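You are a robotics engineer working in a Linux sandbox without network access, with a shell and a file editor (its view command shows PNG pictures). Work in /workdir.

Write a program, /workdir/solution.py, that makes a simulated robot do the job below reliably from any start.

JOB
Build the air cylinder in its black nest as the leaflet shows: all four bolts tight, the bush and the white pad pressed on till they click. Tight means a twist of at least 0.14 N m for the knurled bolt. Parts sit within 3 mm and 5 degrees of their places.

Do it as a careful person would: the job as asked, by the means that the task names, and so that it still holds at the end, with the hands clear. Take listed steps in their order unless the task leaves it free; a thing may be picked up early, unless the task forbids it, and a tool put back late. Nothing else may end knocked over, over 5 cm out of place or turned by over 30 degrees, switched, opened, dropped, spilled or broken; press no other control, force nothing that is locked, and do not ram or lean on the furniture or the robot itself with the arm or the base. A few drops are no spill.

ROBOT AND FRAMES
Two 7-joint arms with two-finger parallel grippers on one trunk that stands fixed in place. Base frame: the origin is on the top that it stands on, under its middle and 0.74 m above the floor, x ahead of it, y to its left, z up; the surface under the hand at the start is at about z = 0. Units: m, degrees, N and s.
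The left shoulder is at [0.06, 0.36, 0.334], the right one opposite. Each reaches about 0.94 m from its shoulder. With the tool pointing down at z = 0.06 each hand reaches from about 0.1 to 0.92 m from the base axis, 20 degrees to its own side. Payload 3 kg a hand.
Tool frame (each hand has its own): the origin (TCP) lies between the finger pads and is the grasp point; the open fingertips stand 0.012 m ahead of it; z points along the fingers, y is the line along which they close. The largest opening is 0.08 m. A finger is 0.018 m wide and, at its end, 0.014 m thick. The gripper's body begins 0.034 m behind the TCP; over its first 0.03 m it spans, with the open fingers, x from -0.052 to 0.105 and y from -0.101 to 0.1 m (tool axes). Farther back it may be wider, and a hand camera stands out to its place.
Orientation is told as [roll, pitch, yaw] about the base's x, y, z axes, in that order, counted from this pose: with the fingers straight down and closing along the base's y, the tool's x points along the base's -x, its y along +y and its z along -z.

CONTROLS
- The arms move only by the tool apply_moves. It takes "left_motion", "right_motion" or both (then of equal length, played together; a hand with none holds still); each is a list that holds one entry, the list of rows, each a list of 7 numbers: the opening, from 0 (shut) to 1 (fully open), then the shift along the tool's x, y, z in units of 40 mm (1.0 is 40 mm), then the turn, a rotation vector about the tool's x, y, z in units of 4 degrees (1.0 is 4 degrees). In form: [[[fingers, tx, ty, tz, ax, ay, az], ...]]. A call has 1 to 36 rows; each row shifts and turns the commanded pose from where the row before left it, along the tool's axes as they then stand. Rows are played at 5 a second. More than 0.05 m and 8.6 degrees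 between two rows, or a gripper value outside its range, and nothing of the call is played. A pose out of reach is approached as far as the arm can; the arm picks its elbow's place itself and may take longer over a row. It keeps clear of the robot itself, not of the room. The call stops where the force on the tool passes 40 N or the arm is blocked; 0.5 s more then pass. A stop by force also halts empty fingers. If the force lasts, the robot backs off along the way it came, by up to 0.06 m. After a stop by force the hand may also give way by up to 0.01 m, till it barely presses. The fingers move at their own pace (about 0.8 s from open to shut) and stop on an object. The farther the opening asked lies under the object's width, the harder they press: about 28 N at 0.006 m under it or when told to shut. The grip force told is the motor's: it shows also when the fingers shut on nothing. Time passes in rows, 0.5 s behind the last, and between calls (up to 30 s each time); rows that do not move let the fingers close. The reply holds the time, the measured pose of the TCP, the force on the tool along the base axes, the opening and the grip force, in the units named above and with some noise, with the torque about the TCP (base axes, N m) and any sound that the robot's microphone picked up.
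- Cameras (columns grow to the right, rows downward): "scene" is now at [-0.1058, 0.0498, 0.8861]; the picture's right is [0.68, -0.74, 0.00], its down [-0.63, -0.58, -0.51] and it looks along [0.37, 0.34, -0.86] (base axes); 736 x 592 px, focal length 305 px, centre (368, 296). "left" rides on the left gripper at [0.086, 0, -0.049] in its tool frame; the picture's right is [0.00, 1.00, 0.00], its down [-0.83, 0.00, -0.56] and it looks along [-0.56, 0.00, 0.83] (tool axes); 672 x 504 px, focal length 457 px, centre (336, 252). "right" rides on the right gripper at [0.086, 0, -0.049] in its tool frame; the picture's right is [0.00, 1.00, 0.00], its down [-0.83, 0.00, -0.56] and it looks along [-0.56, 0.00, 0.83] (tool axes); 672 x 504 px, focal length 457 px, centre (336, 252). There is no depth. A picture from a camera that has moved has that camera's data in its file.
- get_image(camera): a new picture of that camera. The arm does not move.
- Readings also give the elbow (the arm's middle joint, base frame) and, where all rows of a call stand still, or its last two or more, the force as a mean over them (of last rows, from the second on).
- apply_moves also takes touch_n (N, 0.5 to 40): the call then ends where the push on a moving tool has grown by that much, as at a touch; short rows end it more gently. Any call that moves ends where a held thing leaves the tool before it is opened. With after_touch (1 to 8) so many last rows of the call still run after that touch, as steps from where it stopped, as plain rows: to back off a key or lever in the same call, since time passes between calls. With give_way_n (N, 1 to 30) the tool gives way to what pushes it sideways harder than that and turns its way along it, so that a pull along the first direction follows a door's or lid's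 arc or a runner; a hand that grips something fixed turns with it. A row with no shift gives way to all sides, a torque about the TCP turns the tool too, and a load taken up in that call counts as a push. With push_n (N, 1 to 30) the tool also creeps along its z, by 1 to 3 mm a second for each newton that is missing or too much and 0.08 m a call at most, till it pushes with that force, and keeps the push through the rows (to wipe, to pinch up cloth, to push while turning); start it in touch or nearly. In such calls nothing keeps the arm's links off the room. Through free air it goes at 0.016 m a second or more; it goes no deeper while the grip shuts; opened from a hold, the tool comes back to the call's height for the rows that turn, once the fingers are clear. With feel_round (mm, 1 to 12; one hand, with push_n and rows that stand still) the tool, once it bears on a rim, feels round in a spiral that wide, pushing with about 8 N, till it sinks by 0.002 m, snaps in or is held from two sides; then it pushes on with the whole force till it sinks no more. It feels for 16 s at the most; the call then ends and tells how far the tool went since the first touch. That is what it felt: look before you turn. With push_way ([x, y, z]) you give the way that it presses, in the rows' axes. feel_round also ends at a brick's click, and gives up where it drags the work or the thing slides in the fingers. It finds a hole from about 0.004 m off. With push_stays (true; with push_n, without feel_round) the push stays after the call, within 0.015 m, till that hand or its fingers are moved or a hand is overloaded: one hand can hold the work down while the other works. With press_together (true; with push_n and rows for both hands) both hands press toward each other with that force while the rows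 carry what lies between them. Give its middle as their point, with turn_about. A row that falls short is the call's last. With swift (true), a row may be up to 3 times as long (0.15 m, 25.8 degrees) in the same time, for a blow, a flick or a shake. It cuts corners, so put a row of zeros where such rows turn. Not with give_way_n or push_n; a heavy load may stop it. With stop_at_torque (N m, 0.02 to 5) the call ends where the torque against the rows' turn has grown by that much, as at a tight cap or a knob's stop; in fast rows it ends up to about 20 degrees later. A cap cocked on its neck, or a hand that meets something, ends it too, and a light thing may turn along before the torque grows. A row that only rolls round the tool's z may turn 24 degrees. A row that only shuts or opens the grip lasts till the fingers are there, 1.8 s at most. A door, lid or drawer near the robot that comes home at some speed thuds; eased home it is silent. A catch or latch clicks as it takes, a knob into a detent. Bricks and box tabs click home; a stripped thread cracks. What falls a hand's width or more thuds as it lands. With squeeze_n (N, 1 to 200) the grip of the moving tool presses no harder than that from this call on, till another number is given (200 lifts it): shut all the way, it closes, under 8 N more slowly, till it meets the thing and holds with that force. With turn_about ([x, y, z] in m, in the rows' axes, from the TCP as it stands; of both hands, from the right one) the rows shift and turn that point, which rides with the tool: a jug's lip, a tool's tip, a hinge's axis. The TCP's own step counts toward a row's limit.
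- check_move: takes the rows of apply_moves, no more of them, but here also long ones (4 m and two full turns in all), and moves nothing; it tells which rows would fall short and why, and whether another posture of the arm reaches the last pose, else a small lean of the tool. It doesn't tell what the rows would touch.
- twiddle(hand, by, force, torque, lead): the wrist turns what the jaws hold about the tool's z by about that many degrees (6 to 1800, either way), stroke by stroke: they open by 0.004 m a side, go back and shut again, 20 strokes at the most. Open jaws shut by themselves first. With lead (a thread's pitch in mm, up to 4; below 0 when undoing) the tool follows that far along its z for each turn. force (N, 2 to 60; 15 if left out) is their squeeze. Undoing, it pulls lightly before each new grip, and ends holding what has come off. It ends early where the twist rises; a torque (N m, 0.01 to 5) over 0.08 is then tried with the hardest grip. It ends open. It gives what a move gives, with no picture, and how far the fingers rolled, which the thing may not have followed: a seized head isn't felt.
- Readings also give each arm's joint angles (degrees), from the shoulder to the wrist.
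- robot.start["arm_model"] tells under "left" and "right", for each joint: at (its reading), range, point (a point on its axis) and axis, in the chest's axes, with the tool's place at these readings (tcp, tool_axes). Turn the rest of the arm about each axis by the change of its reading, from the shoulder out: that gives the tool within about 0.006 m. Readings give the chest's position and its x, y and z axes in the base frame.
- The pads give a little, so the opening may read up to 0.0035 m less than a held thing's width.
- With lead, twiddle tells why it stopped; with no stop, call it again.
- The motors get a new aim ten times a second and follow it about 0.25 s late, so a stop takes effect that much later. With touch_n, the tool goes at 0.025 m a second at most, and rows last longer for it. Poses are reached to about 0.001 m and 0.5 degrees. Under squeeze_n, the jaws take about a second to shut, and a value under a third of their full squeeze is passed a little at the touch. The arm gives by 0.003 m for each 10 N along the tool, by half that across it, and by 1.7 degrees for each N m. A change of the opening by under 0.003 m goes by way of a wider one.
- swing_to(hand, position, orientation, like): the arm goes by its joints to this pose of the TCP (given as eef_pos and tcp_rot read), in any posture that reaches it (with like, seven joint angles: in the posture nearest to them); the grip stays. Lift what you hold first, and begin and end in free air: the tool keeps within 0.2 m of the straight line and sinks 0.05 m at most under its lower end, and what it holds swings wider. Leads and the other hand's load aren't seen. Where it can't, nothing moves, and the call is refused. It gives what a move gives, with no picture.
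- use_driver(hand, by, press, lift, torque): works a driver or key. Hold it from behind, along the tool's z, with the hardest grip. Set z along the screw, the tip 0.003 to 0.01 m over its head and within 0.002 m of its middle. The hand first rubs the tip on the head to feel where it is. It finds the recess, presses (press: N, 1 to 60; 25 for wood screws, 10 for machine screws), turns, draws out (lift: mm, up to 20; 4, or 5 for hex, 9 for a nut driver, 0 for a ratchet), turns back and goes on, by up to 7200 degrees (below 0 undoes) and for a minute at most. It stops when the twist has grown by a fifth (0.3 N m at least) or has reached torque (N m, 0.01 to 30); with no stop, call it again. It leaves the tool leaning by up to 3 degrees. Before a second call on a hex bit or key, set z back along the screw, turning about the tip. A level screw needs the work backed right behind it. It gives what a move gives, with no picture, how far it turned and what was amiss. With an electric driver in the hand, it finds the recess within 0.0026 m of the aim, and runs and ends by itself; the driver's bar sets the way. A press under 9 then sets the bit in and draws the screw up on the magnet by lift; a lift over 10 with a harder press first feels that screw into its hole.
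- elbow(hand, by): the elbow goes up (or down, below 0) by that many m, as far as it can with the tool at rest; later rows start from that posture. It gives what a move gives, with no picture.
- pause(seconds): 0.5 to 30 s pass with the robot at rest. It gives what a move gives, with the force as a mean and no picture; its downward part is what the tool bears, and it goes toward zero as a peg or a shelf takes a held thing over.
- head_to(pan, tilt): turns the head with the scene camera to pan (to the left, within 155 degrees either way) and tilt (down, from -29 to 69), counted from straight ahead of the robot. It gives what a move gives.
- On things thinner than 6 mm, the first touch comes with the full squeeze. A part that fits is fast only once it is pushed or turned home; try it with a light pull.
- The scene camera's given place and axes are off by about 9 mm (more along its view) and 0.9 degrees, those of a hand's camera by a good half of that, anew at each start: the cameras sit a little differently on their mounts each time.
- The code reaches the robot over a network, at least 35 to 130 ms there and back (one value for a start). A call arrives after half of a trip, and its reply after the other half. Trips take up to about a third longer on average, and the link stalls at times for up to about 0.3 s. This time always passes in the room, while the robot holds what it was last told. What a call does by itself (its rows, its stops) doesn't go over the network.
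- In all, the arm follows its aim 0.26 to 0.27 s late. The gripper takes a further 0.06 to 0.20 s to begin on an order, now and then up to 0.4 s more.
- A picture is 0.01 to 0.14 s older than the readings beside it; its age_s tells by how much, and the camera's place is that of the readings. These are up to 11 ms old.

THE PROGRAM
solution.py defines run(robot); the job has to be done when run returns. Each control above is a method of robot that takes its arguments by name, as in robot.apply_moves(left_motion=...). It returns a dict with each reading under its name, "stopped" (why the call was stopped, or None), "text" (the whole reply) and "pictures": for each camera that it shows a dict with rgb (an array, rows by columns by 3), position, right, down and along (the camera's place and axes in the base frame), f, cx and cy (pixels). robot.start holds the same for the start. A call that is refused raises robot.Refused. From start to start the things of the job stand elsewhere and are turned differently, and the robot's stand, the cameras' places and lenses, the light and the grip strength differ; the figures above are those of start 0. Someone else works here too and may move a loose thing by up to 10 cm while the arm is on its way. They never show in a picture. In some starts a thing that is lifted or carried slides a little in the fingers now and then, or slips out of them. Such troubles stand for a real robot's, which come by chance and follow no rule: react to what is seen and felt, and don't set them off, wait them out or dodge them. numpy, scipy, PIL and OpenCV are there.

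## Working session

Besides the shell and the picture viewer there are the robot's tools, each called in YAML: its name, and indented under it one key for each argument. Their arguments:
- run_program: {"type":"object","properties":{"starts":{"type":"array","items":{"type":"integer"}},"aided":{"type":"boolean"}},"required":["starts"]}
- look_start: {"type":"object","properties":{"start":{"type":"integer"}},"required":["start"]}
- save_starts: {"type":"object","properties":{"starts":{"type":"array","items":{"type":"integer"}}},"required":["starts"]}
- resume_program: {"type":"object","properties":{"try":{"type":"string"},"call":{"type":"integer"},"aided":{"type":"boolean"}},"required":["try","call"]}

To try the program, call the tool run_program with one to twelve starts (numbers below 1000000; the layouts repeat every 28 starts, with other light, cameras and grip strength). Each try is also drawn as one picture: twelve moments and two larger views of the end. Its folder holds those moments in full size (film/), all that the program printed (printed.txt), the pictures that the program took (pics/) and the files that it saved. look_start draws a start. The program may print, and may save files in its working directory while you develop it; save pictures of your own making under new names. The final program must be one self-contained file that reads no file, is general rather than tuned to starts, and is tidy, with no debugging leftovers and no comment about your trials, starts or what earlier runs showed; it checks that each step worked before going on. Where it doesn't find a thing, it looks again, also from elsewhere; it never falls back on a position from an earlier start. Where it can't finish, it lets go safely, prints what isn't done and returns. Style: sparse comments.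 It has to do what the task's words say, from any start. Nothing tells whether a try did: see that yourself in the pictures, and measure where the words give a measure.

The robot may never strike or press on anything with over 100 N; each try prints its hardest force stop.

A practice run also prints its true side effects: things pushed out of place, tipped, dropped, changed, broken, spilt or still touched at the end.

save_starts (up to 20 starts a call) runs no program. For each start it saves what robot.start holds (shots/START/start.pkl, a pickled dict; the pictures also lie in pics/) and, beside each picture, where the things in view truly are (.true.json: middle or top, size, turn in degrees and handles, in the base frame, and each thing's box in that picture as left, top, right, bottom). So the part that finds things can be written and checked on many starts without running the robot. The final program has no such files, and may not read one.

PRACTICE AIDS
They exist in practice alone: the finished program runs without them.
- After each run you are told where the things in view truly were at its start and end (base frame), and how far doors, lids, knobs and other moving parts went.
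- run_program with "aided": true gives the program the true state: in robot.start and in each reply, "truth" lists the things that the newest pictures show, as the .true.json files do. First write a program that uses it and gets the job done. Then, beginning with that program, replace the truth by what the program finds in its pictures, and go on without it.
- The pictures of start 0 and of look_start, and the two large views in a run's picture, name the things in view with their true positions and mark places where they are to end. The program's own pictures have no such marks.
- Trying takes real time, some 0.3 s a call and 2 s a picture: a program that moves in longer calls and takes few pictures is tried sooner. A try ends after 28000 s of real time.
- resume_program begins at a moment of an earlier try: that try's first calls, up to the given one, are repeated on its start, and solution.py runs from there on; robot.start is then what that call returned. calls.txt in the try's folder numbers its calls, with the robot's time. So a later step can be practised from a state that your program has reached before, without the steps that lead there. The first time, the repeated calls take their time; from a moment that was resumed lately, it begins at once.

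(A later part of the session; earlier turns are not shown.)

```bash
cd /workdir && sed -n 261,700p src/80_job.py
```

```text
            move = best_move(part, move.cost if move else COST_LIMIT) or move
        part = move.take.site.thing if move else parts[0]
        move = (self.make_room(part, best_move(part, move.cost - 6 if move else COST_LIMIT, *self.movable())) or move
                or self.lay_elsewhere(part, goal) or self.extricate(part)
                or self.make_room(part, self.extricate(part, *self.movable())))
        if not move:
            raise Trouble(f"no arm gets at the {step.kind}")
        return move

    def make_room(self, part, wanted):
        """A move that takes another part out of the way of the wanted one."""
        def gap(thing):
            return min(stance.gap(thing) for stance in (wanted.take, wanted.put) if stance)

        for other in sorted(self.movable(), key=gap) if wanted else ():
            if other is not part and gap(other) < 0.012:
                if move := self.planner(other).relay(other, [spot for spot in self.spots(other) if gap(spot) > 0.025]):
                    return move
        return None

    def lay_elsewhere(self, part, goal):
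        """A move that takes a fallen part, as it lies, to where it can be righted."""
        spots = self.spots(part, [LYING_TILT[part.kind]]) if part.is_fallen else []
        return self.planner(part).relay(part, spots, None if righting_tilts(part) else goal)

    def extricate(self, part, *without):
        """A move that draws a part out of a tight place: with a fingertip, or with a bolt as a rake."""
        ways = self.planner(part, *without)
        bolts = [bolt for bolt in self.loose if bolt.kind == "bolt" and not bolt.is_fallen]
        around = [block for thing in self.others(part, *without) for block in thing.blocks()]
        for slide in itertools.islice(ways.slides(part), 6):
            move = ways.draw(part, slide)
            if not move and bolts and part.is_low:
                bolt = min(bolts, key=lambda bolt: norm(bolt.at - part.at))
                move = self.planner(part, bolt, *without).rake(part, slide, bolt, around)
            if move:
                return move
        return None

    def plan_held(self, arm, step, give_up):
        """A stance for a part that is still in the hand: at its place if it is to go there, else at a free spot."""
        ways, grip = self.planner(), Grip(arm.held, arm.width)
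        spots = [ways.site(spot, any_yaw=True) for spot in self.spots(self.taken)] or [ways.site(self.taken)]
        choices = [[self.goal(step)] * (arm.held.kind == step.kind), spots][::-1 if give_up else 1]
        lying = [ways.site(spot, any_yaw=True) for spot in self.spots(self.taken, [LYING_TILT[arm.held.kind]])]
        for sites in *choices, lying:
            if stance := ways.cheapest((arm.hand, grip, site) for site in sites):
                return stance
        raise Trouble(f"there is no place for the {arm.held.kind}")

    # ------------------------------------------------------------ handling

    def locate(self, thing, view, shift, others=()):
        """Corrects a resting thing's place from a view; tells whether that shows it."""
        turn = min(0.1 / thing.size, 6) * bool(thing.symmetry)
        seen, contrast = fit(thing, [view], level(shift, turn), [*self.others(thing), *others])
        if contrast > SEEN:
            thing.at, thing.axes = seen.at, seen.axes
        return contrast > SEEN

    def approach(self, stance):
        """Brings the fingers down around a loose part, aiming by sight."""
        arm, part = self.arms[stance.hand], stance.site.thing
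        planned, low = replace(part), min(HOLDS[part.kind][0] * MM + 0.012, stance.rise)
        arm.grip(FULL_OPENING)
        self.swing(arm.hand, stance.posture)
        for height, shift in (low, 4 * MM), (0, 2 * MM):
            view = self.look(arm.hand)
            if not self.locate(part, view, shift) and arm.opening:
                self.miss(part)
            if self.lost:
                raise Trouble(f"the {self.lost[0].kind} is no longer where it was")
            turn = part.axes @ planned.axes.T
            at, axes = part.at + turn @ (stance.at - planned.at), turn @ stance.axes
            arm.opening = stance.grip.opening
            arm.go(vec(at[:2], arm.aim[2]), axes)
            arm.go(at + height * UP, axes, touch_n=4)
            if arm.at[2] > at[2] + 1.1 * height + 2 * MM:
                if arm.touched:
                    self.miss(part)
                arm.fall_short()
        return arm, part, stance.grip.held.carried(at, axes).in_tool(arm.at, arm.axes)

    def take(self, stance):
        arm, part, held = self.approach(stance)
        held.at[1] -= held.middle[1]
        arm.grip(0)
        if abs(arm.width + MM - stance.grip.width) > 3 * MM + 0.1 * stance.grip.width * part.is_fallen:
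            self.miss(part)
            raise Trouble(f"the fingers did not get the {part.kind}")
        self.loose.remove(part)
        self.taken, arm.held, arm.held_width = part, held, arm.width
        arm.rise(speed=0.05)
        self.measure_held(arm, self.look(arm.hand))

    def draw(self, stance):
        arm, part, _ = self.approach(stance)
        arm.push(4)
        arm.go(arm.aim + stance.site.slide, speed=0.02, push_n=4, push_way=(-arm.aim_axes[2]).tolist())
        part.at = part.at + stance.site.slide
        self.miss(part)
        arm.rise()

    def rake(self, stance):
        """Draws a part along with the held bolt, in short strokes that are each aimed by sight."""
        arm, bolt = self.arms[stance.hand], stance.site.thing
        part = min(self.loose, key=lambda thing: norm(thing.middle - bolt.at - 0.02 * unit(stance.site.slide)))
        goal = part.at + stance.site.slide
        self.swing(arm.hand, stance.posture)
        for _ in range(8):
            view = self.look(arm.hand)
            if not self.locate(part, view, 9 * MM, [self.measure_held(arm, view)]) or norm(goal - part.at) < 8 * MM:
                break
            way, length = unit(goal - part.at), min(norm(goal - part.at), 0.022)
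            at, axes = self.pose_for(stance, behind(part, way, bolt.axes), 3)
            arm.go(vec(at[:2], arm.aim[2]), axes)
            arm.go(at, axes, touch_n=3)
            arm.go(arm.aim + (length + 3 * MM) * way, axes, touch_n=5)
            part.at = part.at + length * way
            arm.go(arm.aim + (2 * part.middle[2] + 8 * MM) * UP)
        self.miss(part)
        arm.rise()

    def measure_held(self, arm, view):
        held = fit_held(arm.held.carried(view.tcp, view.tool), view, self.others())
        arm.held = held.in_tool(view.tcp, view.tool)
        return held

    def pose_for(self, stance, goal, slack=1):
        """The tool pose, near the present one, that has the held part at a goal."""
        arm, planned = self.arms[stance.hand], stance.grip.held
        if max(norm(arm.held.middle - planned.middle) / (6 * MM), norm(arm.held.axis - planned.axis) / 0.08) > slack:
            raise Trouble(f"the {goal.kind} has slid in the fingers")
        held = arm.held.carried(arm.aim, arm.aim_axes)
        upright = Rotation.align_vectors(goal.axis, held.axis)[0].as_matrix()
        yaw = Thing(goal.kind, held.at, upright @ held.axes).yaw
        axes = rz(wrap(goal.yaw - yaw, 90) * goal.shape.is_square) @ upright @ arm.aim_axes
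        return goal.at - axes @ arm.held.at, axes

    def let_go(self, arm):
        arm.held = None
        arm.grip(arm.width + 0.008)

    def set_down(self, stance):
        arm, spot = self.arms[stance.hand], stance.grip.held.carried(stance.at, stance.axes)
        self.swing(arm.hand, stance.posture)
        self.measure_held(arm, self.look(arm.hand))
        at, axes = self.pose_for(stance, spot)
        arm.go(vec(at[:2], arm.aim[2]), axes)
        if spot.kind == "bolt" and not spot.is_fallen:
            arm.go(at + (SHAPES["bolt block"].height - spot.at[2] + 4 * MM) * UP, axes, touch_n=4)
            self.find_hole(arm)
            at, axes = vec(arm.aim[:2], at[2]), arm.aim_axes
        if not arm.go(at + 8 * MM * UP, axes, touch_n=4):
            raise Trouble(f"the {spot.kind} met something above the table")
        arm.go(at - 6 * MM * UP, axes, speed=0.01, touch_n=3)
        self.let_go(arm)
        self.loose.append(spot)
        arm.rise()
        arm.grip(FULL_OPENING)
        if self.taken.is_fallen or spot.tilt or not self.locate(spot, self.look(arm.hand), 4 * MM):
            self.miss(spot)

    def insert(self, step, stance):
        """Aims the held part by sight and lowers it to where it is let go."""
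        arm = self.arms[stance.hand]
        self.swing(arm.hand, stance.posture)
        for above in (8, 4):
            view = self.look(arm.hand)
            self.locate(self.built[step.guide], view, 2 * MM, [self.measure_held(arm, view)])
            at, axes = self.pose_for(stance, self.place_of(step, step.meets + above))
            arm.go(vec(at[:2], max(arm.aim[2], at[2])), axes)
            if not arm.go(at, axes, touch_n=5):
                raise Trouble(f"the {step.name} met something above its place")
        arm.clicked = False
        if step.kind == "bolt":
            self.find_hole(arm)
        for _ in range(4):
            drop = arm.load.at[2] - (step.release - 5 * (not step.falls)) * MM
            arm.go(arm.aim - max(drop, 0) * UP, speed=0.02, touch_n=6)
            if arm.clicked or arm.load.at[2] < (step.release + (5 if step.clicks else 2.2)) * MM:
                return arm
            self.measure_held(arm, self.look(arm.hand))
            if arm.load.tilt > 4 or norm((arm.load.middle - self.place_of(step, 0).at)[:2]) > 5 * MM:
                break
            arm.push(10, feel_round=3)
        raise Trouble(f"the {step.name} does not go in")

    def find_hole(self, arm):
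        """Feels for the hole with light touches of a bolt's tip, then brings the bolt's head over the tip."""
        start, axes = arm.aim, arm.aim_axes
        for aside in (0 * UP, *2.8 * MM * rz(np.arange(0, 360, 60))[:, 0], *5.5 * MM * rz(np.arange(0, 360, 30))[:, 0]):
            if aside.any():
                arm.go(vec(arm.aim[:2], start[2]), axes)
                arm.go(start + aside)
            arm.go(start + aside - 0.01 * UP, speed=0.01, touch_n=2.5)
            if arm.at[2] < start[2] - 7.5 * MM:
                tip = arm.held.at - aside @ axes
                turn = Rotation.align_vectors(arm.held.top - tip, arm.held.axis)[0].as_matrix()
                arm.held = Thing("bolt", tip, turn @ arm.held.axes)
                if aside.any():
                    arm.go(arm.aim + axes @ (tip - turn.T @ tip), axes @ turn.T)
                return
        raise Trouble("the bolt does not find its hole")

    def press(self, arm, step):
        """Presses a part home with the fingertips' lowest edge; tells whether that got down far enough."""
        edge = vec(FINGER_END[0] * np.clip(-20 * arm.aim_axes[2, 0], -1, 1), 0, TIP)
        at = self.place_of(step, step.seat).top - arm.aim_axes @ edge
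        arm.go(vec(arm.aim[:2], max(at[2] + 0.018, arm.aim[2])))
        arm.grip(0.013 if step.kind == "bush" else 0)
        arm.go(vec(at[:2], arm.aim[2]))
        arm.go(at - 5 * MM * UP, speed=0.015, touch_n=4)
        for force in (10, 20) if step.clicks else (5,):
            if not arm.clicked:
                arm.push(force)
        return arm.at[2] < at[2] + 2 * MM

    def put(self, step, stance):
        arm = self.insert(step, stance)
        if not step.falls and not arm.clicked:
            arm.push(10)
        if step.kind == "cushion ring":
            arm.go(arm.aim + 0.7 * MM * UP)
        self.let_go(arm)
        self.confirm(arm, step, step.kind != "cushion ring" or self.press(arm, step))

    def confirm(self, arm, step, home):
        """Takes the hand back and checks by sight that the part is in its place."""
        part = self.place_of(step, step.seat)
        self.lost.append(part)
        arm.rise()
        arm.grip(FULL_OPENING)
        hidden = step.kind in IN_BARREL
        views = self.views_of(part.top, 1, 0.3 - part.top[2]) if hidden else [self.look(arm.hand)]
        if not home or not any(self.locate(part, view, (3 if hidden else 1.5) * MM) for view in views):
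            raise Trouble(f"the {step.name} is not seen in its place")
        self.lost.remove(part)
        self.built[step.name] = part

    def reseat(self, step):
        """Comes back to push a part home. Under the pad, the bush has to be gripped for that."""
        ways, site = self.planner(), replace(self.goal(step), work=self.work(self.built.get(step.name)))
        stance = ways.cheapest(itertools.product(HANDS, grips(site.thing), [site]))
        if not stance:
            raise Trouble(f"no arm can press the {step.name}")
        arm = self.arms[stance.hand]
        arm.grip(stance.grip.opening)
        self.swing(arm.hand, stance.posture)
        arm.clicked = False
        if step.kind == "bush" and "pad" in self.built:
            arm.go(stance.at, touch_n=5)
            arm.grip(0)
            arm.push(10)
            self.let_go(arm)
        elif step.clicks:
            self.press(arm, step)
        else:
            self.confirm(arm, step, self.press(arm, step))
        arm.rise()

    def secure(self):
        """Presses the bush and the pad again while fewer of them are heard to have caught than are on."""
        steps, readings = [step for step in STEPS if step.clicks and step.name in self.built], self.arms["left"].readings
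        for step in steps[::-1] * 2:
            if readings["catches"] < len(steps):
                self.persist(self.reseat, step)
        if readings["catches"] < len(steps):
            print(f"Not certain: no click of the {' or the '.join(step.name for step in steps)} was heard")
        readings["catches"] = len(steps)

    # ------------------------------------------------------------ the bolts

    def reach_bolt(self, step, depth, sweeps):
        """Brings the open fingers around a bolt's head."""
        bolt = self.built[step.name]
        site = Site(standing("bolt", bolt.at, 0, BOLT_HOME), (0.04, 0.028), self.work(bolt))
        heading = self.built["front head"].yaw + np.degrees(np.arctan2(step.offset[1], step.offset[0]))
        stance = turning_stance(self.planner().rooms, site, heading, depth, sweeps)
        if not stance:
            raise Trouble(f"no arm can turn the {step.name}")
        arm = self.arms[stance.hand]
        arm.grip(FULL_OPENING)
        self.swing(arm.hand, stance.posture)
        if not self.locate(bolt, self.look(arm.hand), 1.5 * MM):
            raise Trouble(f"the {step.name} is not seen in its place")
        at = stance.at + (bolt.at - site.thing.at) * (1, 1, 0)
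        arm.grip(stance.grip.opening)
        if not arm.go(at, stance.axes, touch_n=5):
            raise Trouble(f"the hand met something above the {step.name}")
        return arm, bolt, stance.site.sweep

    def run_down(self, step, short=0):
        """Screws a bolt in till it bears, or till it is so many degrees short of that."""
        arm, bolt, sweep = self.reach_bolt(step, 9 * MM, (50, 40, 30, 20))
        stops = 0
        while (left := BOLT_TURN - self.turned[step.name]) > (short + 2 * sweep if short else -720):
            count = 3 if left - short > 6 * sweep + 100 else 1
            angle, stopped = arm.stroke(bolt.at, sweep, 25, RUN_DOWN_TWIST, count)
            self.turned[step.name] += angle
            bolt.at[2] = BOLT_HOME + max(left - angle, 0) / 360 * MM
            stops += stopped
            if stopped and (left < 400 or stops > 2):
                break
        arm.rise()

    def tighten(self, step, twists):
        """Tells how far the bolt turned before it took one of the twists."""
        arm, bolt, sweep = self.reach_bolt(step, 13 * MM, (20,))
        total = 0
        for twist in twists:
            angle, stopped = arm.stroke(bolt.at, sweep, 2.5, twist)
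            total += angle
            if stopped:
                arm.rise()
                return total
        raise Trouble(f"the {step.name} does not get tight")

    def fasten(self, bolts):
        """Crosswise, with the first bolt held back so that the head stays level; then round till none yields."""
        self.turned = {step.name: 0 for step in bolts}
        self.persist(self.run_down, bolts[0], 60)
        for step in (*bolts[1:], bolts[0]):
            self.persist(self.run_down, step)
        for twists in TIGHT_TWISTS, *[TIGHT_TWISTS[3:]] * 3:
            if max(self.persist(self.tighten, step, twists) for step in bolts) < 12:
                return

    # ------------------------------------------------------------ the steps

    def retreat(self):
        """After a mishap the hand goes back up. It leaves behind what it has lost, or what has stuck fast."""
        for arm in self.arms.values():
            with suppress(Dropped):
                if arm.held and arm.width > arm.held_width - 3.5 * MM and (arm.rise(touch_n=10) or not arm.touched):
                    continue
            if arm.held:
                self.lost.append(arm.load)
            if not arm.opening:
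                self.let_go(arm)
            arm.rise()

    def persist(self, action, *arguments):
        for attempt in range(ATTEMPTS):
            try:
                return action(*arguments)
            except Trouble as trouble:
                print(f"{trouble}")
                self.retreat()
                if attempt == ATTEMPTS - 1 or isinstance(trouble, Missing):
                    raise

    def advance(self, step):
        """Makes one move toward having the step's part in place."""
        holder = next((arm for arm in self.arms.values() if arm.held), None)
        while self.lost and not holder:
            self.recover(self.lost[0], step)
        if step.name in self.built:
            return None
        if any(part.kind == step.kind == "bush" and part.is_fallen for part in ([self.taken] if holder else self.loose)):
            step = replace(step, release=BUSH_HELD_SIDEWAYS)
        if holder:
            self.retries += 1
            stance = self.plan_held(holder, step, self.retries > 3)
        else:
            move, self.retries = self.forestall(step) or self.plan(step), 0
            if not move.put:
                return self.draw(move.take)
            self.take(move.take)
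            stance = move.put
        if stance.site.thing.at[2] == step.release * MM:
            return self.put(step, stance)
        return self.rake(stance) if any(stance.site.slide) else self.set_down(stance)

    def do(self, step):
        for _ in range(ATTEMPTS):
            if step.name not in self.built:
                self.persist(self.advance, step)
        if step.name not in self.built:
            raise Trouble(f"the {step.name} cannot be brought to its place")
        for arm in self.arms.values():
            arm.shunned.clear()
        if step.corner == 3:
            self.fasten([other for other in STEPS if other.kind == "bolt"])
        if step.corner in (None, 3):
            self.secure()

    def finish(self):
        for arm in self.arms.values():
            with suppress(Trouble):
                if arm.held:
                    self.set_down(self.plan_held(arm, STEPS[0], True))
                self.swing(arm.hand, PARKED)


def run(robot):
    job, left = Job(robot), list(STEPS)
    try:
        job.survey()
        while left:
            job.do(left[0])
            left.pop(0)
    except Trouble as trouble:
        print(f"Not done, as {trouble}: {', '.join(step.name for step in left)}")
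    job.finish()
```

```bash
cd /workdir && cat dev/hook.py dev/e11.py dev/modes.py dev/mk.sh dev/sub.py dev/lg.sh dev/st.sh
```

```text
# ======== development hooks
import pickle, time, traceback, sys, os
np.set_printoptions(suppress=True, precision=1, linewidth=200)
_log = open('log.txt', 'w'); _rec = open('rec.pkl', 'wb'); _N = [0]; _V = [0]; _last = {}
def LOG(*a): print(*a, file=_log, flush=True)
def REC(*a): pickle.dump(a, _rec); _rec.flush()
def _t(t): return (t.kind, t.at.copy(), t.axes.copy())
def _s(t): return f'{t.kind} {t.at*1000} yaw {t.yaw:.1f} lean {np.degrees(t.axis[:2])}'
class Proxy:
    def __init__(s, r): s.r = r; s.start = r.start; s.Refused = r.Refused
    def __getattr__(s, name):
        def f(**k):
            _N[0] += 1
            try: rep = getattr(s.r, name)(**k)
            except s.r.Refused as e: LOG(_N[0], name, 'REFUSED', e, k.get('like') and np.round(k['like'])); raise
            h = k.get('hand') or k.get('camera') or ('left' if 'left_motion' in k else 'right' if 'right_motion' in k else None)
            if name == 'get_image': _last['truth'] = rep.get('truth'); return rep
            if not h: return rep
            std = ('stop', 'stopped', 'text', 'clock', 'pictures', 'truth', 'chest', 'head pan', 'left', 'right')
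            extra = {a: b for a, b in rep.items() if not a.startswith(std)}
            q = np.array(rep[h + '_joint angles']); rows = k.pop(h + '_motion', None)
            arg = f"dq {np.abs(q - k['like']).max():.0f}" if name == 'swing_to' else str({a: np.round(np.float64(b), 2).tolist() for a, b in k.items() if a != 'hand'})[1:-1]
            if rows: r = np.array(rows[0]); arg += f' o{r[-1,0]*80:.0f} d{r[:,1:4].sum(0)*40} r{r[:,4:].sum(0)*4}'
            LOG(f"  {_N[0]} {rep['clock']:.0f}s {name[:5]} {h[0]} {arg} -> {np.array(rep[h+'_eef_pos'])*1000} {np.array(rep[h+'_tcp_rot'])} F{np.array(rep[h+'_force'])} T{np.array(rep[h+'_ft_torque'])*100} w{rep[h+'_width']*1000:.1f} q{q.round().astype(int)}", (rep['stopped'] or '')[:110], extra or '')
            return rep
        return f
_view0 = View.__init__
def _view(s, picture, lens, opening, balls):
    _view0(s, picture, lens, opening, balls); s.id = _N[0]
    REC('view', s.id, dict(picture, rgb=cv2.imencode('.png', s.rgb)[1]), lens.copy(), opening, balls, _last.get('truth'))
View.__init__ = _view
_fit0 = fit
def fit(thing, views, doubts, others=(), *a, **k):
    r = _fit0(thing, views, doubts, others, *a, **k)
    if len(views) < 2 and thing.kind != 'pads' and sys._getframe(1).f_code.co_name not in ('<genexpr>', 'fallen_candidates'):
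        REC('fit', _t(thing), [v.id for v in views], doubts, [_t(o) for o in others], _t(r[0]), r[1], sys._getframe(1).f_code.co_name)
        tr = [t for t in _last.get('truth') or [] if t['name'].endswith(thing.kind)]
        tr = min(tr, key=lambda t: norm(t['centre'] - r[0].middle)) if tr else None
        LOG('fit', sys._getframe(1).f_code.co_name, [v.id for v in views], _s(r[0]), 'moved', (r[0].at - thing.at) * 1000, f'c {r[1]:.2f}', f"TRUE {np.array(tr['centre'])*1000} z{tr['foot_top_z']} yaw {tr['yaw']} tilt {tr['tilt']}" if tr else '')
    return r
def _trace(name):
    f0 = getattr(Job, name)
    def f(s, *a, **k):
        LOG('>>', name, *[_s(x) if isinstance(x, Thing) else f'stance {x.site.thing.kind} {x.hand} rise {x.rise*1000:.0f} {x.at*1000} {Rotation.from_matrix(x.axes @ DOWN).as_euler("xyz", degrees=True)} q{x.posture.round()} cost {x.cost:.1f} held {x.grip.held.middle*1000}' if isinstance(x, Stance) else x.name if isinstance(x, Step) else x if isinstance(x, str) else '' for x in a])
        try: return f0(s, *a, **k)
        except Trouble as e: LOG('!! TROUBLE in', name, e); raise
    setattr(Job, name, f)
for _n in ('take', 'put', 'set_down', 'tighten', 'search', 'press', 'run_down', 'draw', 'rake', 'reseat', 'recover', 'find_hole', 'confirm'):
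    if hasattr(Job, _n): _trace(_n)
def _dump(job):
    b = job.base
    return dict(base=(b.left_wall, b.front_wall, [_t(l) for l in b.leaflets], np.float16(b.clutter)), lists={k: [_t(t) for t in getattr(job, k)] for k in ('fixtures', 'loose', 'lost')}, built={k: _t(t) for k, t in job.built.items()},
                arms={h: (a.lens, a.bias, a.opening) for h, a in job.arms.items()}, calls=_N[0])
_do0, _survey0, _run0 = Job.do, Job.survey, run
def _do(s, step):
    k = STEPS.index(step)
    if k < _last.get('from', 0): return
    pickle.dump(_dump(s), open(f'state{k}.pkl', 'wb')); LOG(f'==== step {k} {step.kind} after call {_N[0]} real {time.time() - _last["t0"]:.0f} cpu {time.process_time():.0f}')
    if k > UNTIL: raise SystemExit
    return _do0(s, step)
def _survey(s):
    if not RESUME:
        _survey0(s); REC('lens', {h: a.lens for h, a in s.arms.items()}); LOG('lens', *[a.lens * [1e3, 1e3, 1e3, 10, 10, 10] for a in s.arms.values()]); return
    d = pickle.load(open(f'/workdir/runs/{RESUME[0]}/state{RESUME[1]}.pkl', 'rb')); _last['from'] = RESUME[1]; _N[0] = d['calls']
    b = d['base']; s.base = Room(b[0], b[1], tuple(Thing(*l) for l in b[2]), clutter=np.float32(b[3])); s.built = {k: Thing(*t) for k, t in d['built'].items()}
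    for k, l in d['lists'].items(): setattr(s, k, [Thing(*t) for t in l])
    for h, a in s.arms.items(): a.lens, a.bias, a.opening = d['arms'][h]
Job.do, Job.survey = _do, _survey
def run(robot):
    _last['t0'] = time.time()
    try: _run0(Proxy(robot))
    except SystemExit: pass
    except Exception: LOG(traceback.format_exc()); print(traceback.format_exc()[-300:])
    LOG('END real', time.time() - _last['t0'])

_go0 = Arm.go
def _go(s, at, axes=None, **k):
    r = _go0(s, at, axes, **k)
    LOG('    err', (s.at - at) * 1000, turn_of(s.axes @ s.aim_axes.T), *(['foot', s.load.at * 1000] if s.held else []))
    return r
Arm.go = _go

_search0, _look0 = Job.search, Job.look
def _look(s, hand):
    v = _look0(s, hand); _last.setdefault('seen', []).append((v.id, _last.get('truth'))); return v
def _search(s, part, step):
    _last['seen'] = []; found = None
    try:
        found = _search0(s, part, step); return found
    finally:
        tr = None
        for _, T in _last['seen']:
            c = [t for t in T or [] if t['name'].endswith(part.kind) and not any(o.kind == part.kind and norm(o.middle - t['centre']) < .012 for o in s.others())]
            tr = min(c, key=lambda t: norm((found or part).middle[:2] - t['centre'][:2])) if c else tr
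        REC('search', _t(part), [i for i, _ in _last['seen']], [_t(o) for o in s.others()], found and _t(found), tr, step.name, _dump(s))
        LOG('>> SEARCHED', found and _s(found), found and f'tilt {found.tilt:.0f} middle {found.middle * 1000}', 'from', part.middle * 1000, tr and f"TRUE {np.array(tr['centre'])*1000} z{tr['foot_top_z']} yaw {tr['yaw']} tilt {tr['tilt']}", [i for i, _ in _last['seen']])
Job.search, Job.look = _search, _look
def _layout(job):
    P = {t.kind: t.at[:2] for t in job.others()}
    def d(n):
        K = pickle.load(open(f'/workdir/data/det{n}.pkl', 'rb'))['known']
        return sum(norm(at[:2] - P[k]) for k, at, yaw in K if k in ('piston', 'barrel', 'nest', 'spring'))
    return min(range(28), key=d)
exec(open('/workdir/dev/modes.py').read())
_survey1, _take1, _fasten1 = Job.survey, Job.take, Job.fasten
def _survey2(s):
    _survey1(s); _last['layout'] = n = _layout(s); _last['mode'] = MODES.get(n, {}); _last['dropped'] = set(); LOG('MODE', n, _last['mode'])
_rng = np.random.default_rng(SEED)
def _take2(s, stance):
    _take1(s, stance); arm = s.arms[stance.hand]; kind = arm.held.kind
    step = next(x for x in STEPS if x.name not in s.built); mode = _last['mode'].get(step.name)
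    if not mode or step.kind != kind or step.name in _last['dropped']: return
    _last['dropped'].add(step.name); grip = Grip(arm.held, FULL_OPENING - .012); ways = s.planner(); best = None
    spots = [p for p in s.spots(standing('piston' if kind == 'bolt' else kind, (0, 0))) if p.yaw == 0]; g = s.goal(step); hi = g.thing.at[2] + g.rises[0]
    if mode == 'level': sites = [Site(standing(kind, p.at, y, _rng.uniform(.08, .16)), (.01,), s.work()) for p in spots[:4] for y in (0, 45)]
    if mode == 'tilted': sites = [Site(resting(kind, p.at, y, 75 if kind != 'front head' else 100, .04), (.01,), s.work()) for p in spots[:4] for y in range(0, 360, 30)] + [Site(resting(kind, p.at, y, 60, .05), (.01,), s.work()) for p in spots[:4] for y in range(0, 360, 30)]
    if mode == 'work': sites = [Site(standing(kind, g.thing.at + rz(_rng.uniform(0, 360))[0] * _rng.uniform(.012, .045), g.thing.yaw + 20, hi), (.01,), s.work()) for _ in range(3)]
    if mode == 'mid': sites = [Site(standing(kind, (g.thing.at + s.taken.at) / 2, y, (hi + .07) / 2 + z), (.01,), s.work()) for y in (0, 45) for z in (0.02, .08)]
    for site in sites: best = ways.stance(arm.hand, grip, site, best.cost - .3 if best else 30) or best
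    if not best: LOG('NO DROP STANCE'); return
    s.swing(arm.hand, best.posture); LOG('TEST DROP', mode, _s(arm.load)); s.lost.append(arm.load); arm.held = None; arm.grip(FULL_OPENING); arm.call('pause', seconds=2)
    raise Trouble('test drop ' + step.name)
_do1 = Job.do
def _do2(s, step):
    try: _do1(s, step)
    except Trouble as e:
        LOG('STEP FAILED', step.name, e); print('STEP FAILED', step.name, e)
        for a in s.arms.values(): a.held = None; a.grip(FULL_OPENING)
        s.lost.clear(); s.built[step.name] = s.place_of(step, step.seat)
        if step.kind in ('rear head', 'barrel', 'piston', 'front head'): raise
ATTEMPTS = 6
Job.survey, Job.take, Job.do = _survey2, _take2, _do2
Job.fasten = lambda s, b: _fasten1(s, b) if _last['layout'] in FASTEN else None
SEED = 2
FASTEN = ()
MODES = {10: {'bolt 1':'level', 'pad':'level'}, 11: {'spring':'tilted', 'bush':'level'}, 12: {'piston':'level', 'wiper ring': 'work'},
 13: {'rear head':'tilted', 'bolt 2':'work'}, 9: {'barrel':'tilted','front head':'level'}, 16: {'cushion ring':'work', 'bolt 4': 'mid'},
 7: {'magnet ring':'work','bush':'work'}, 19: {'spring':'work', 'front head':'mid'}, 3: {'piston':'mid','pad':'work'}}
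#!/bin/bash
# mk.sh [until] [resume_dir step] ; mk.sh final
cd /workdir
if [ "$1" = final ]; then cat src/*.py > solution.py; else
{ cat src/*.py dev/hook.py; echo "UNTIL = ${1:-99}"; if [ -n "$2" ]; then echo "RESUME = ('$2', $3)"; else echo "RESUME = None"; fi; [ -n "$4" ] && cat $4; } > solution.py; fi
python -m pyflakes solution.py 2>/dev/null | grep -v -E "redefinition|os'"; python -m py_compile solution.py
def sub(p,*pairs):
    p='/workdir/'+p; s=open(p).read()
    for a,b in zip(pairs[::2],pairs[1::2]):
        assert a in s,a
        s=s.replace(a,b)
    open(p,'w').write(s)
def cut(p,a,b,new):
    p='/workdir/'+p; s=open(p).read(); i=s.index(a); j=s.index(b,i) if b else len(s)
    open(p,'w').write(s[:i]+new+s[j:])
#!/bin/bash
# lg.sh rundir regex [width]
grep -E "$2" /workdir/runs/$1/log.txt | sed -E -e 's/"(left|right) joints allow[^]]*\],? ?//' -e 's/\{\}//' -e "s/ ${NT:-T}\[[^]]*\]//" -e 's/  */ /g' -e 's/\[ /[/g' -e 's/\. /  /g' -e 's/\.\]/]/g' -e 's/  */ /g' -e 's/ \]/]/g' -e 's/ r\[[^]]*\]//' -e "s/, 'push_way': \[[^]]*\]//" -e 's/stopped in row ([0-9]+) \([a-z ]*\): the force on the tool changed[^{]*/TOUCH /' -e 's/ lean \[0 0\]//' -e "s/'//g" | { if [ -z "$Q" ]; then sed -E 's/( w[0-9.]+) q\[[^]]*\]/\1/'; else cat; fi; } | cut -c1-${3:-220}
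#!/bin/bash
# st.sh rundir from to [exclude regex] [width]
sed -n "/==== step $2 /,/==== step $3 /p" /workdir/runs/$1/log.txt | grep -v -E "pause|swing [lr] dq${4:+|$4}" | sed -E -e 's/\{\}//' -e "s/ ${NT:-T}\[[^]]*\]//" -e 's/  */ /g' -e 's/\[ /[/g' -e 's/\. /  /g' -e 's/\.\]/]/g' -e 's/  */ /g' -e 's/ \]/]/g' -e 's/ r\[[^]]*\]//' -e "s/, 'push_way': \[[^]]*\]//" -e 's/stopped in row ([0-9]+) \([a-z ]*\): the force on the tool changed[^{]*/TOUCH /' -e 's/ lean \[0 0\]//' -e "s/'//g" -e 's/ [0-9]+s / /' -e 's/-0([] ])/0\1/g' -e 's/ d\[0 0 0\]//' | { if [ -z "$Q" ]; then sed -E 's/( w[0-9.]+) q\[[^]]*\]/\1/'; else cat; fi; } | cut -c1-${5:-200}
```

```bash
cd /workdir && cat dev/srch.py dev/lib.py dev/hk.py; sed -n 1,60p dev/dry.py; ls runs | tail -30; free -m
```

```text
# offline test of the search on recorded cases: srch.py glob [kind] [part/of]
exec(open('/workdir/dev/lib.py').read())
import os
def cases(pat):
    for d in sorted(glob.glob('/workdir/runs/'+pat)):
        if not os.path.exists(d+'/rec.pkl'): continue
        f=open(d+'/rec.pkl','rb'); S=[]
        while True:
            try: a=pickle.load(f)
            except Exception: break
            if a[0]=='search' and not any(b[5]['name']==a[5]['name'] and norm(vec(b[5]['centre'])-a[5]['centre'])<.012 and abs(b[5]['tilt']-a[5]['tilt'])<5 for b in S): S.append(a)
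        if S:
            V=rec(os.path.basename(d))[0]
            for a in S: yield os.path.basename(d),V,a
if __name__=='__main__':
  ims=[]; i0,n0=map(int,(sys.argv[3] if len(sys.argv)>3 else '0/1').split('/'))
  for i,(d,V,a) in enumerate(cases(sys.argv[1])):
    p=Thing(*a[1]); ref=Thing(*a[4]); tr=a[5]; others=[Thing(*o) for o in a[3]]; b=a[7]['base']; kind=p.kind
    if len(sys.argv)>2 and sys.argv[2] not in kind or i%n0!=i0: continue
    room=Room(b[0],b[1],tuple(Thing(*l) for l in b[2]),blocks=[x for o in others for x in o.blocks()]+ARM_FEET,clutter=np.float32(b[3]))
    views=[V[i] for i in a[2][-3:]]; t0=time.time(); xs,ys=(p if len(a[2])<4 else ref).middle[:2,None]+(-.22,.22)
    C=[(t,1.) for _,t in candidates(kind,views,xs,ys,room.leaflets,others,3,BOLT_FOOT*(kind=='bolt'))]+list(fallen_candidates(kind,views,xs,ys,room,others))
    E=sorted([(e[0]*w,e[1],w,t) for t,w in C for e in [evidence(t,views,others)]],key=lambda x:-x[0])
    ang=lambda t:np.degrees(np.arccos(np.clip(abs(t.axis@ref.axis) if kind in REVERSIBLE else t.axis@ref.axis,-1,1)))
    good=lambda t:norm(t.middle-ref.middle)<.004 and ang(t)<9
    f=lambda e:'-' if not e else '%.0f c%.2f%s t%.0f d%.0f a%.0f'%(e[0],e[1],'F'*(e[2]<1),e[3].tilt,norm(e[3].middle-ref.middle)*1000,ang(e[3]))
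    print(d[4:],a[2][0],kind,'tilt',tr['tilt'],'z%.0f'%(tr['centre'][2]*1000),'ref %.0f c%.2f'%evidence(ref,views,others),'OK ' if E and good(E[0][3]) else 'BAD',f(E and E[0]),'| wrong',f(next((e for e in E if not good(e[3])),None)),'| far',f(next((e for e in E if norm(e[3].middle-ref.middle)>.03),None)),len(C),'%.0fs'%(time.time()-t0),flush=True)
    if not(E and good(E[0][3])): ims+=[label(crop(v,[E[0][3] if E else ref],others,260,1.6,centre=ref.middle),f'{d[9:]} {v.id}') for v in (views*3)[:3]]
  if ims: sheet(ims[:24],6,f'/tmp/s{i0}.png')
import glob, pickle, time, sys
for _f in sorted(glob.glob('/workdir/src/*.py')): exec(compile(open(_f).read(), _f, 'exec'))
np.set_printoptions(suppress=True, precision=2, linewidth=170)
NAMES = {'cylinder barrel': 'barrel', 'return spring': 'spring', 'guide bush': 'bush', 'knurled bolt': 'bolt', 'clamp pad': 'pad'}
def rot_of(r, h): return Rotation.from_euler('xyz', r[h + '_tcp_rot'], degrees=True).as_matrix() @ DOWN
_a = np.radians(34.09)
MOUNT0 = np.array([[0, 1, 0], [-np.cos(_a), 0, -np.sin(_a)], [-np.sin(_a), 0, np.cos(_a)]]).T
def truth_things(tl):
    out = []
    for t in tl:
        k = NAMES.get(t['name'], t['name'])
        if k not in SHAPES: continue
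        c = np.array(t['centre']); yaw = t['yaw']
        if k == 'rear head': yaw = yaw + 90; c = c + rz(yaw) @ vec(.0075, 0, 0)
        th = standing(k, c, yaw, t['foot_top_z'][0])
        if not any(o.kind == k and norm(o.at - th.at) < .01 for o in out): out.append(th)
    return out
def load(n):
    st, S = pickle.load(open(f'/workdir/data/s{n}.pkl', 'rb'))
    lenses = {h: np.zeros(6) for h in HANDS}; views = []; tl = list(st['truth'])
    for h, p, t, r in S:
        o = HANDS[h == 'left']
        balls = np.vstack([MAST, np.c_[arm_balls(h, np.array(r[h + '_joint angles'])), ARM_R][:len(BALL_R)], np.c_[arm_balls(o, PARKED), ARM_R]])
        v = View(p, lenses[h], r[h + '_width'], balls); v.hand = h; views.append(v); tl += t
    for h in HANDS:
        b = np.mean([v.tcp - r[h + '_eef_pos'] for v, (g, p, t, r) in zip(views, S) if g == h], 0)
        for v in views:
            if v.hand == h: v.tcp -= b; v.given_at -= b
    return st, views, lenses, truth_things(tl), tl
def crop(view, things, others=(), size=400, pad=1.3, draw=True, centre=None, half=None, gam=.6):
    c = view.project(things[0].middle if centre is None else centre); h = (half or things[0].size * pad) * view.f / ((things[0].middle - view.eye) @ view.axes[:, 2])
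    g = np.linspace(-h, h, size); uv = np.stack(np.meshgrid(c[0] - g, c[1] - g), -1)
    im = view.sample(view.rgb, uv, cv2.INTER_CUBIC); im = np.uint8(255 * (im / 255) ** gam)
    if draw:
        for t in things:
            for p in (c + h - Edges(t, view, [o for o in [*others, *things] if o is not t], 0).pixels) / (2 * h) * (size - 1):
                cv2.circle(im, tuple(np.int32(p * 16)), 12, (255, 0, 255), -1, cv2.LINE_AA, 4)
    return im
def sheet(ims, cols, out='/tmp/a.png'):
    ims = list(ims) + [0 * ims[0]] * (-len(ims) % cols)
    cv2.imwrite(out, np.vstack([np.hstack(ims[i:i + cols]) for i in range(0, len(ims), cols)])[..., ::-1])
def label(im, s):
    im = np.ascontiguousarray(im); cv2.putText(im, str(s), (3, 12), 0, .42, (255, 255, 0), 1); return im
def loadc(n):
    st, views, lenses, things, tl = load(n)
    for h, l in pickle.load(open(f'/workdir/data/cal{n}.pkl', 'rb')).items(): lenses[h][:] = l
    return st, views, lenses, things, tl
def scene(n):
    o = pickle.load(open(f'/workdir/data/det{n}.pkl', 'rb')); T = [standing(k, at, yaw, at[2]) for k, at, yaw in o['known']]
    nest = [t for t in T if t.kind == 'nest'][0]; leaf = min([t for t in T if t.kind == 'leaflet'], key=lambda t: abs(t.at[1] - nest.at[1]))
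    T = [t for t in T if t.kind != 'leaflet']; B = np.array([t.at for t in T if t.kind == 'bolt']); d = np.linalg.svd(B - B.mean(0))[2][0]
    T.append(standing('bolt block', B.mean(0), np.degrees(np.arctan2(d[1], d[0]))))
    return Room(o['w'] - .003, leaf.at[0] + LEAFLET_DEPTH, (leaf,)), T
assert np.allclose(MOUNT0, CAMERA_AXES)
def rec(run):
    V, F, L = {}, [], None
    f = open(f'/workdir/runs/{run}/rec.pkl', 'rb')
    while True:
        try: a = pickle.load(f)
        except Exception: break
        if a[0] == 'view': V[a[1]] = a
        elif a[0] == 'fit': F.append(dict(thing=Thing(*a[1]), ids=a[2], doubts=a[3], others=[Thing(*o) for o in a[4]], res=Thing(*a[5]), c=a[6], caller=a[7]))
        elif a[0] == 'lens': L = a[1]
    class Lazy(dict):
        def __missing__(s, i):
            a = V[i]; v = View(dict(a[2], rgb=cv2.imdecode(a[2]['rgb'], 1)), a[3], a[4], a[5]); v.id = i; v.truth = a[6]; s[i] = v; return v
    Z = Lazy(); Z.ids = list(V); Z.raw = V
    return Z, F, L
def topmap(base, T, title='', balls=None, S=800, y1=None):
    y1 = y1 or base.left_wall + .04
    P = grid((-.08, .6), (y1 - .78, y1), 1 / S)[::-1, ::-1]; im = np.full(P.shape, 235, np.uint8)
    im[P[..., 1] > base.left_wall] = (60, 110, 60)
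    im[replace(base, left_wall=9, clutter=None, blocks=(), balls=()).gap(P[..., None, :], 0) < 0] = (200, 200, 255)
    if base.clutter is not None: im[Room(9, 9, clutter=base.clutter, balls=()).gap(P[..., None, :], 0) < 0] = (255, 200, 200)
    im[block_gaps(ARM_FEET, P).min(-1) < 0] = 170
    px = lambda p: (int((y1 - p[1]) * S), int((.6 - p[0]) * S))
    for t in sorted(T, key=lambda t: t.top[2]):
        im[block_gaps(t.blocks(), P).min(-1) < 0] = (int(min(255, t.top[2] * 2000)), 60, 160)
    for t in T:
        if 'bolt' not in t.kind: cv2.putText(im, t.kind[:4], (px(t.at)[0] - 12, px(t.at)[1] - int(t.shape.radius * S * .8) - 3), 0, .4, (0, 0, 0), 1)
    for b in balls if balls is not None else (): cv2.circle(im, px(b), int(b[3] * S), (0, 150, 0), 1)
    cv2.putText(im, str(title), (40, 20), 0, .6, (0, 0, 0), 2); return im
def scenec(n):
    base, T = scene(n); base.clutter = clutter_field(pickle.load(open(f'/workdir/data/H{n}.pkl', 'rb'))); return base, T
def survey_views(run):
    V,F,L=rec(run); n=pickle.load(open(f'/workdir/runs/{run}/state0.pkl','rb'))['calls']
    lens={'l':np.zeros(6),'r':np.zeros(6)}; vs=[]
    for i in V.ids:
        if i<=n: V[i].hand='l' if V[i].balls[-len(BALL_R),1]>0 else 'r'; V[i].lens=lens[V[i].hand]; vs.append(V[i])
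    return vs,lens,L
exec(open('/workdir/dev/dry.py').read().split("for n in map")[0])
for n in map(int,sys.argv[1:]):
    base,T=scenec(n); base.left_wall+=.005; f=Fake(); job=Job(f); job.base=base; job.built={'nest':T[0]}; job.fixtures=[T[-1]]; job.loose=T[1:-1]
    for part in job.movable():
        if norm(part.at[:2]-(.066,.354))>.2 or any(job.planner(*job.movable()).lifts(part, COST_LIMIT)): continue
        t0=time.time(); m=job.extricate(part); w=''
        if not m: m=job.extricate(part,*job.movable()); w='(needs room)'
        print(n, part.kind, part.at*1000, w, m and (m.put and (m.put.site.slide*1000, m.put.site.thing.tilt, round(m.put.site.thing.yaw), m.put.site.thing.at*1000,m.put.posture.round()) or 'DRAW', m.take.hand, round(m.cost,1)), round(time.time()-t0),flush=True)
# kinematic dry run of the planner and path finder
exec(open('/workdir/dev/lib.py').read())
class Fake:
    class Refused(Exception): pass
    def __init__(s): s.start={}; s.n=0; [s.start.update(s.rep(h,PARKED)) for h in HANDS]
    def rep(s,h,q):
        p,R=tool_pose(h,vec(q)); return {h+'_joint angles':vec(q),h+'_eef_pos':p,h+'_tcp_rot':Rotation.from_matrix(R@DOWN).as_euler('xyz',degrees=True),h+'_width':.06,'stopped':None}
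    def swing_to(s,hand,like,**k): s.n+=1; s.__dict__.setdefault('Q',[]).append(vec(like)); return s.rep(hand,like)
class Out:
    def append(s,x): print(x,end=' ',flush=True)
for n in map(int,sys.argv[1:]):
    base,T=scenec(n); base.left_wall+=.005; f=Fake(); job=Job(f); job.base=base; job.built={'nest':T[0]}; job.fixtures=[T[-1]]; job.loose=T[1:-1]; out=Out(); print(n,end=' '); t0=time.time(); tp=0
    for step in STEPS:
        for _ in range(5):
            try: t1=time.time(); m=job.forestall(step) or job.plan(step); tp+=time.time()-t1
            except Trouble: out.append('NONE-'+step.kind); job.loose.remove([t for t in job.loose if t.kind==step.kind][0]); break
            if not m.put: out.append(f'DRAW-{step.kind}{m.take.site.slide*1000}{m.take.hand[0]}{m.take.cost:.0f}'); m.take.site.thing.at+=m.take.site.slide; continue
            if any(m.put.site.slide): out.append(f'HOOK-{step.kind}{m.put.site.slide*1000}{m.take.hand[0]}{m.take.cost:.0f}/{m.put.cost:.0f}'); min(job.loose,key=lambda t:norm(t.at-m.put.site.thing.at-.02*unit(m.put.site.slide))).at+=m.put.site.slide; continue
            arm=job.arms[m.take.hand]; final=m.put.site.thing.at[2]==step.release*MM; p=round(np.degrees(np.arcsin(m.take.grip.held.axis[0])))
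            s=f"{arm.hand[0]}{p or ''}{'A'*(m.take.grip is not m.put.grip)}{'X'*int(m.put.grip.cost>1.15+abs(p)/40-.2*(p==0))}:{m.take.cost:.0f}/{m.put.cost:.0f}"
            try: job.swing(arm.hand,m.take.posture)
            except Trouble: s+='NOPATH1'; arm.readings.update(f.rep(arm.hand,m.take.posture))
            job.loose.remove(m.take.site.thing); arm.held=m.put.grip.held; f.Q=[arm.q]
            try: job.swing(arm.hand,m.put.posture)
            except Trouble: s+='NOPATH2'; arm.readings.update(f.rep(arm.hand,m.put.posture))
            s+='(%d,%.0f)'%(len(f.Q)-1,max([0]+[arm.held.carried(*tool_pose(arm.hand,(a+b)/2)).tilt for a,b in zip(f.Q,f.Q[1:])]))
            arm.held=None; out.append(s if final else f'[{m.take.site.thing.kind[:4]} {s}]')
            if final: break
            job.loose.append(m.put.grip.held.carried(m.put.at,m.put.axes))
        job.built[step.name]=job.place_of(step,step.seat)
    print('swings',f.n,'cpu',round(tp),round(time.time()-t0-tp),flush=True)
024_start156
024_start158
024_start160
024_start162
024_start166
025_start137
026_start171
026_start172
026_start175
026_start176
026_start178
026_start179
026_start180
026_start181
026_start182
026_start184
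026_start187
026_start192
027_start171
027_start175
027_start176
027_start177
027_start178
027_start179
027_start180
027_start181
027_start182
027_start184
027_start187
027_start192
               total        used        free      shared  buff/cache   available
Mem:            3984         324        3547          13         340        3660
Swap:              0           0           0
```

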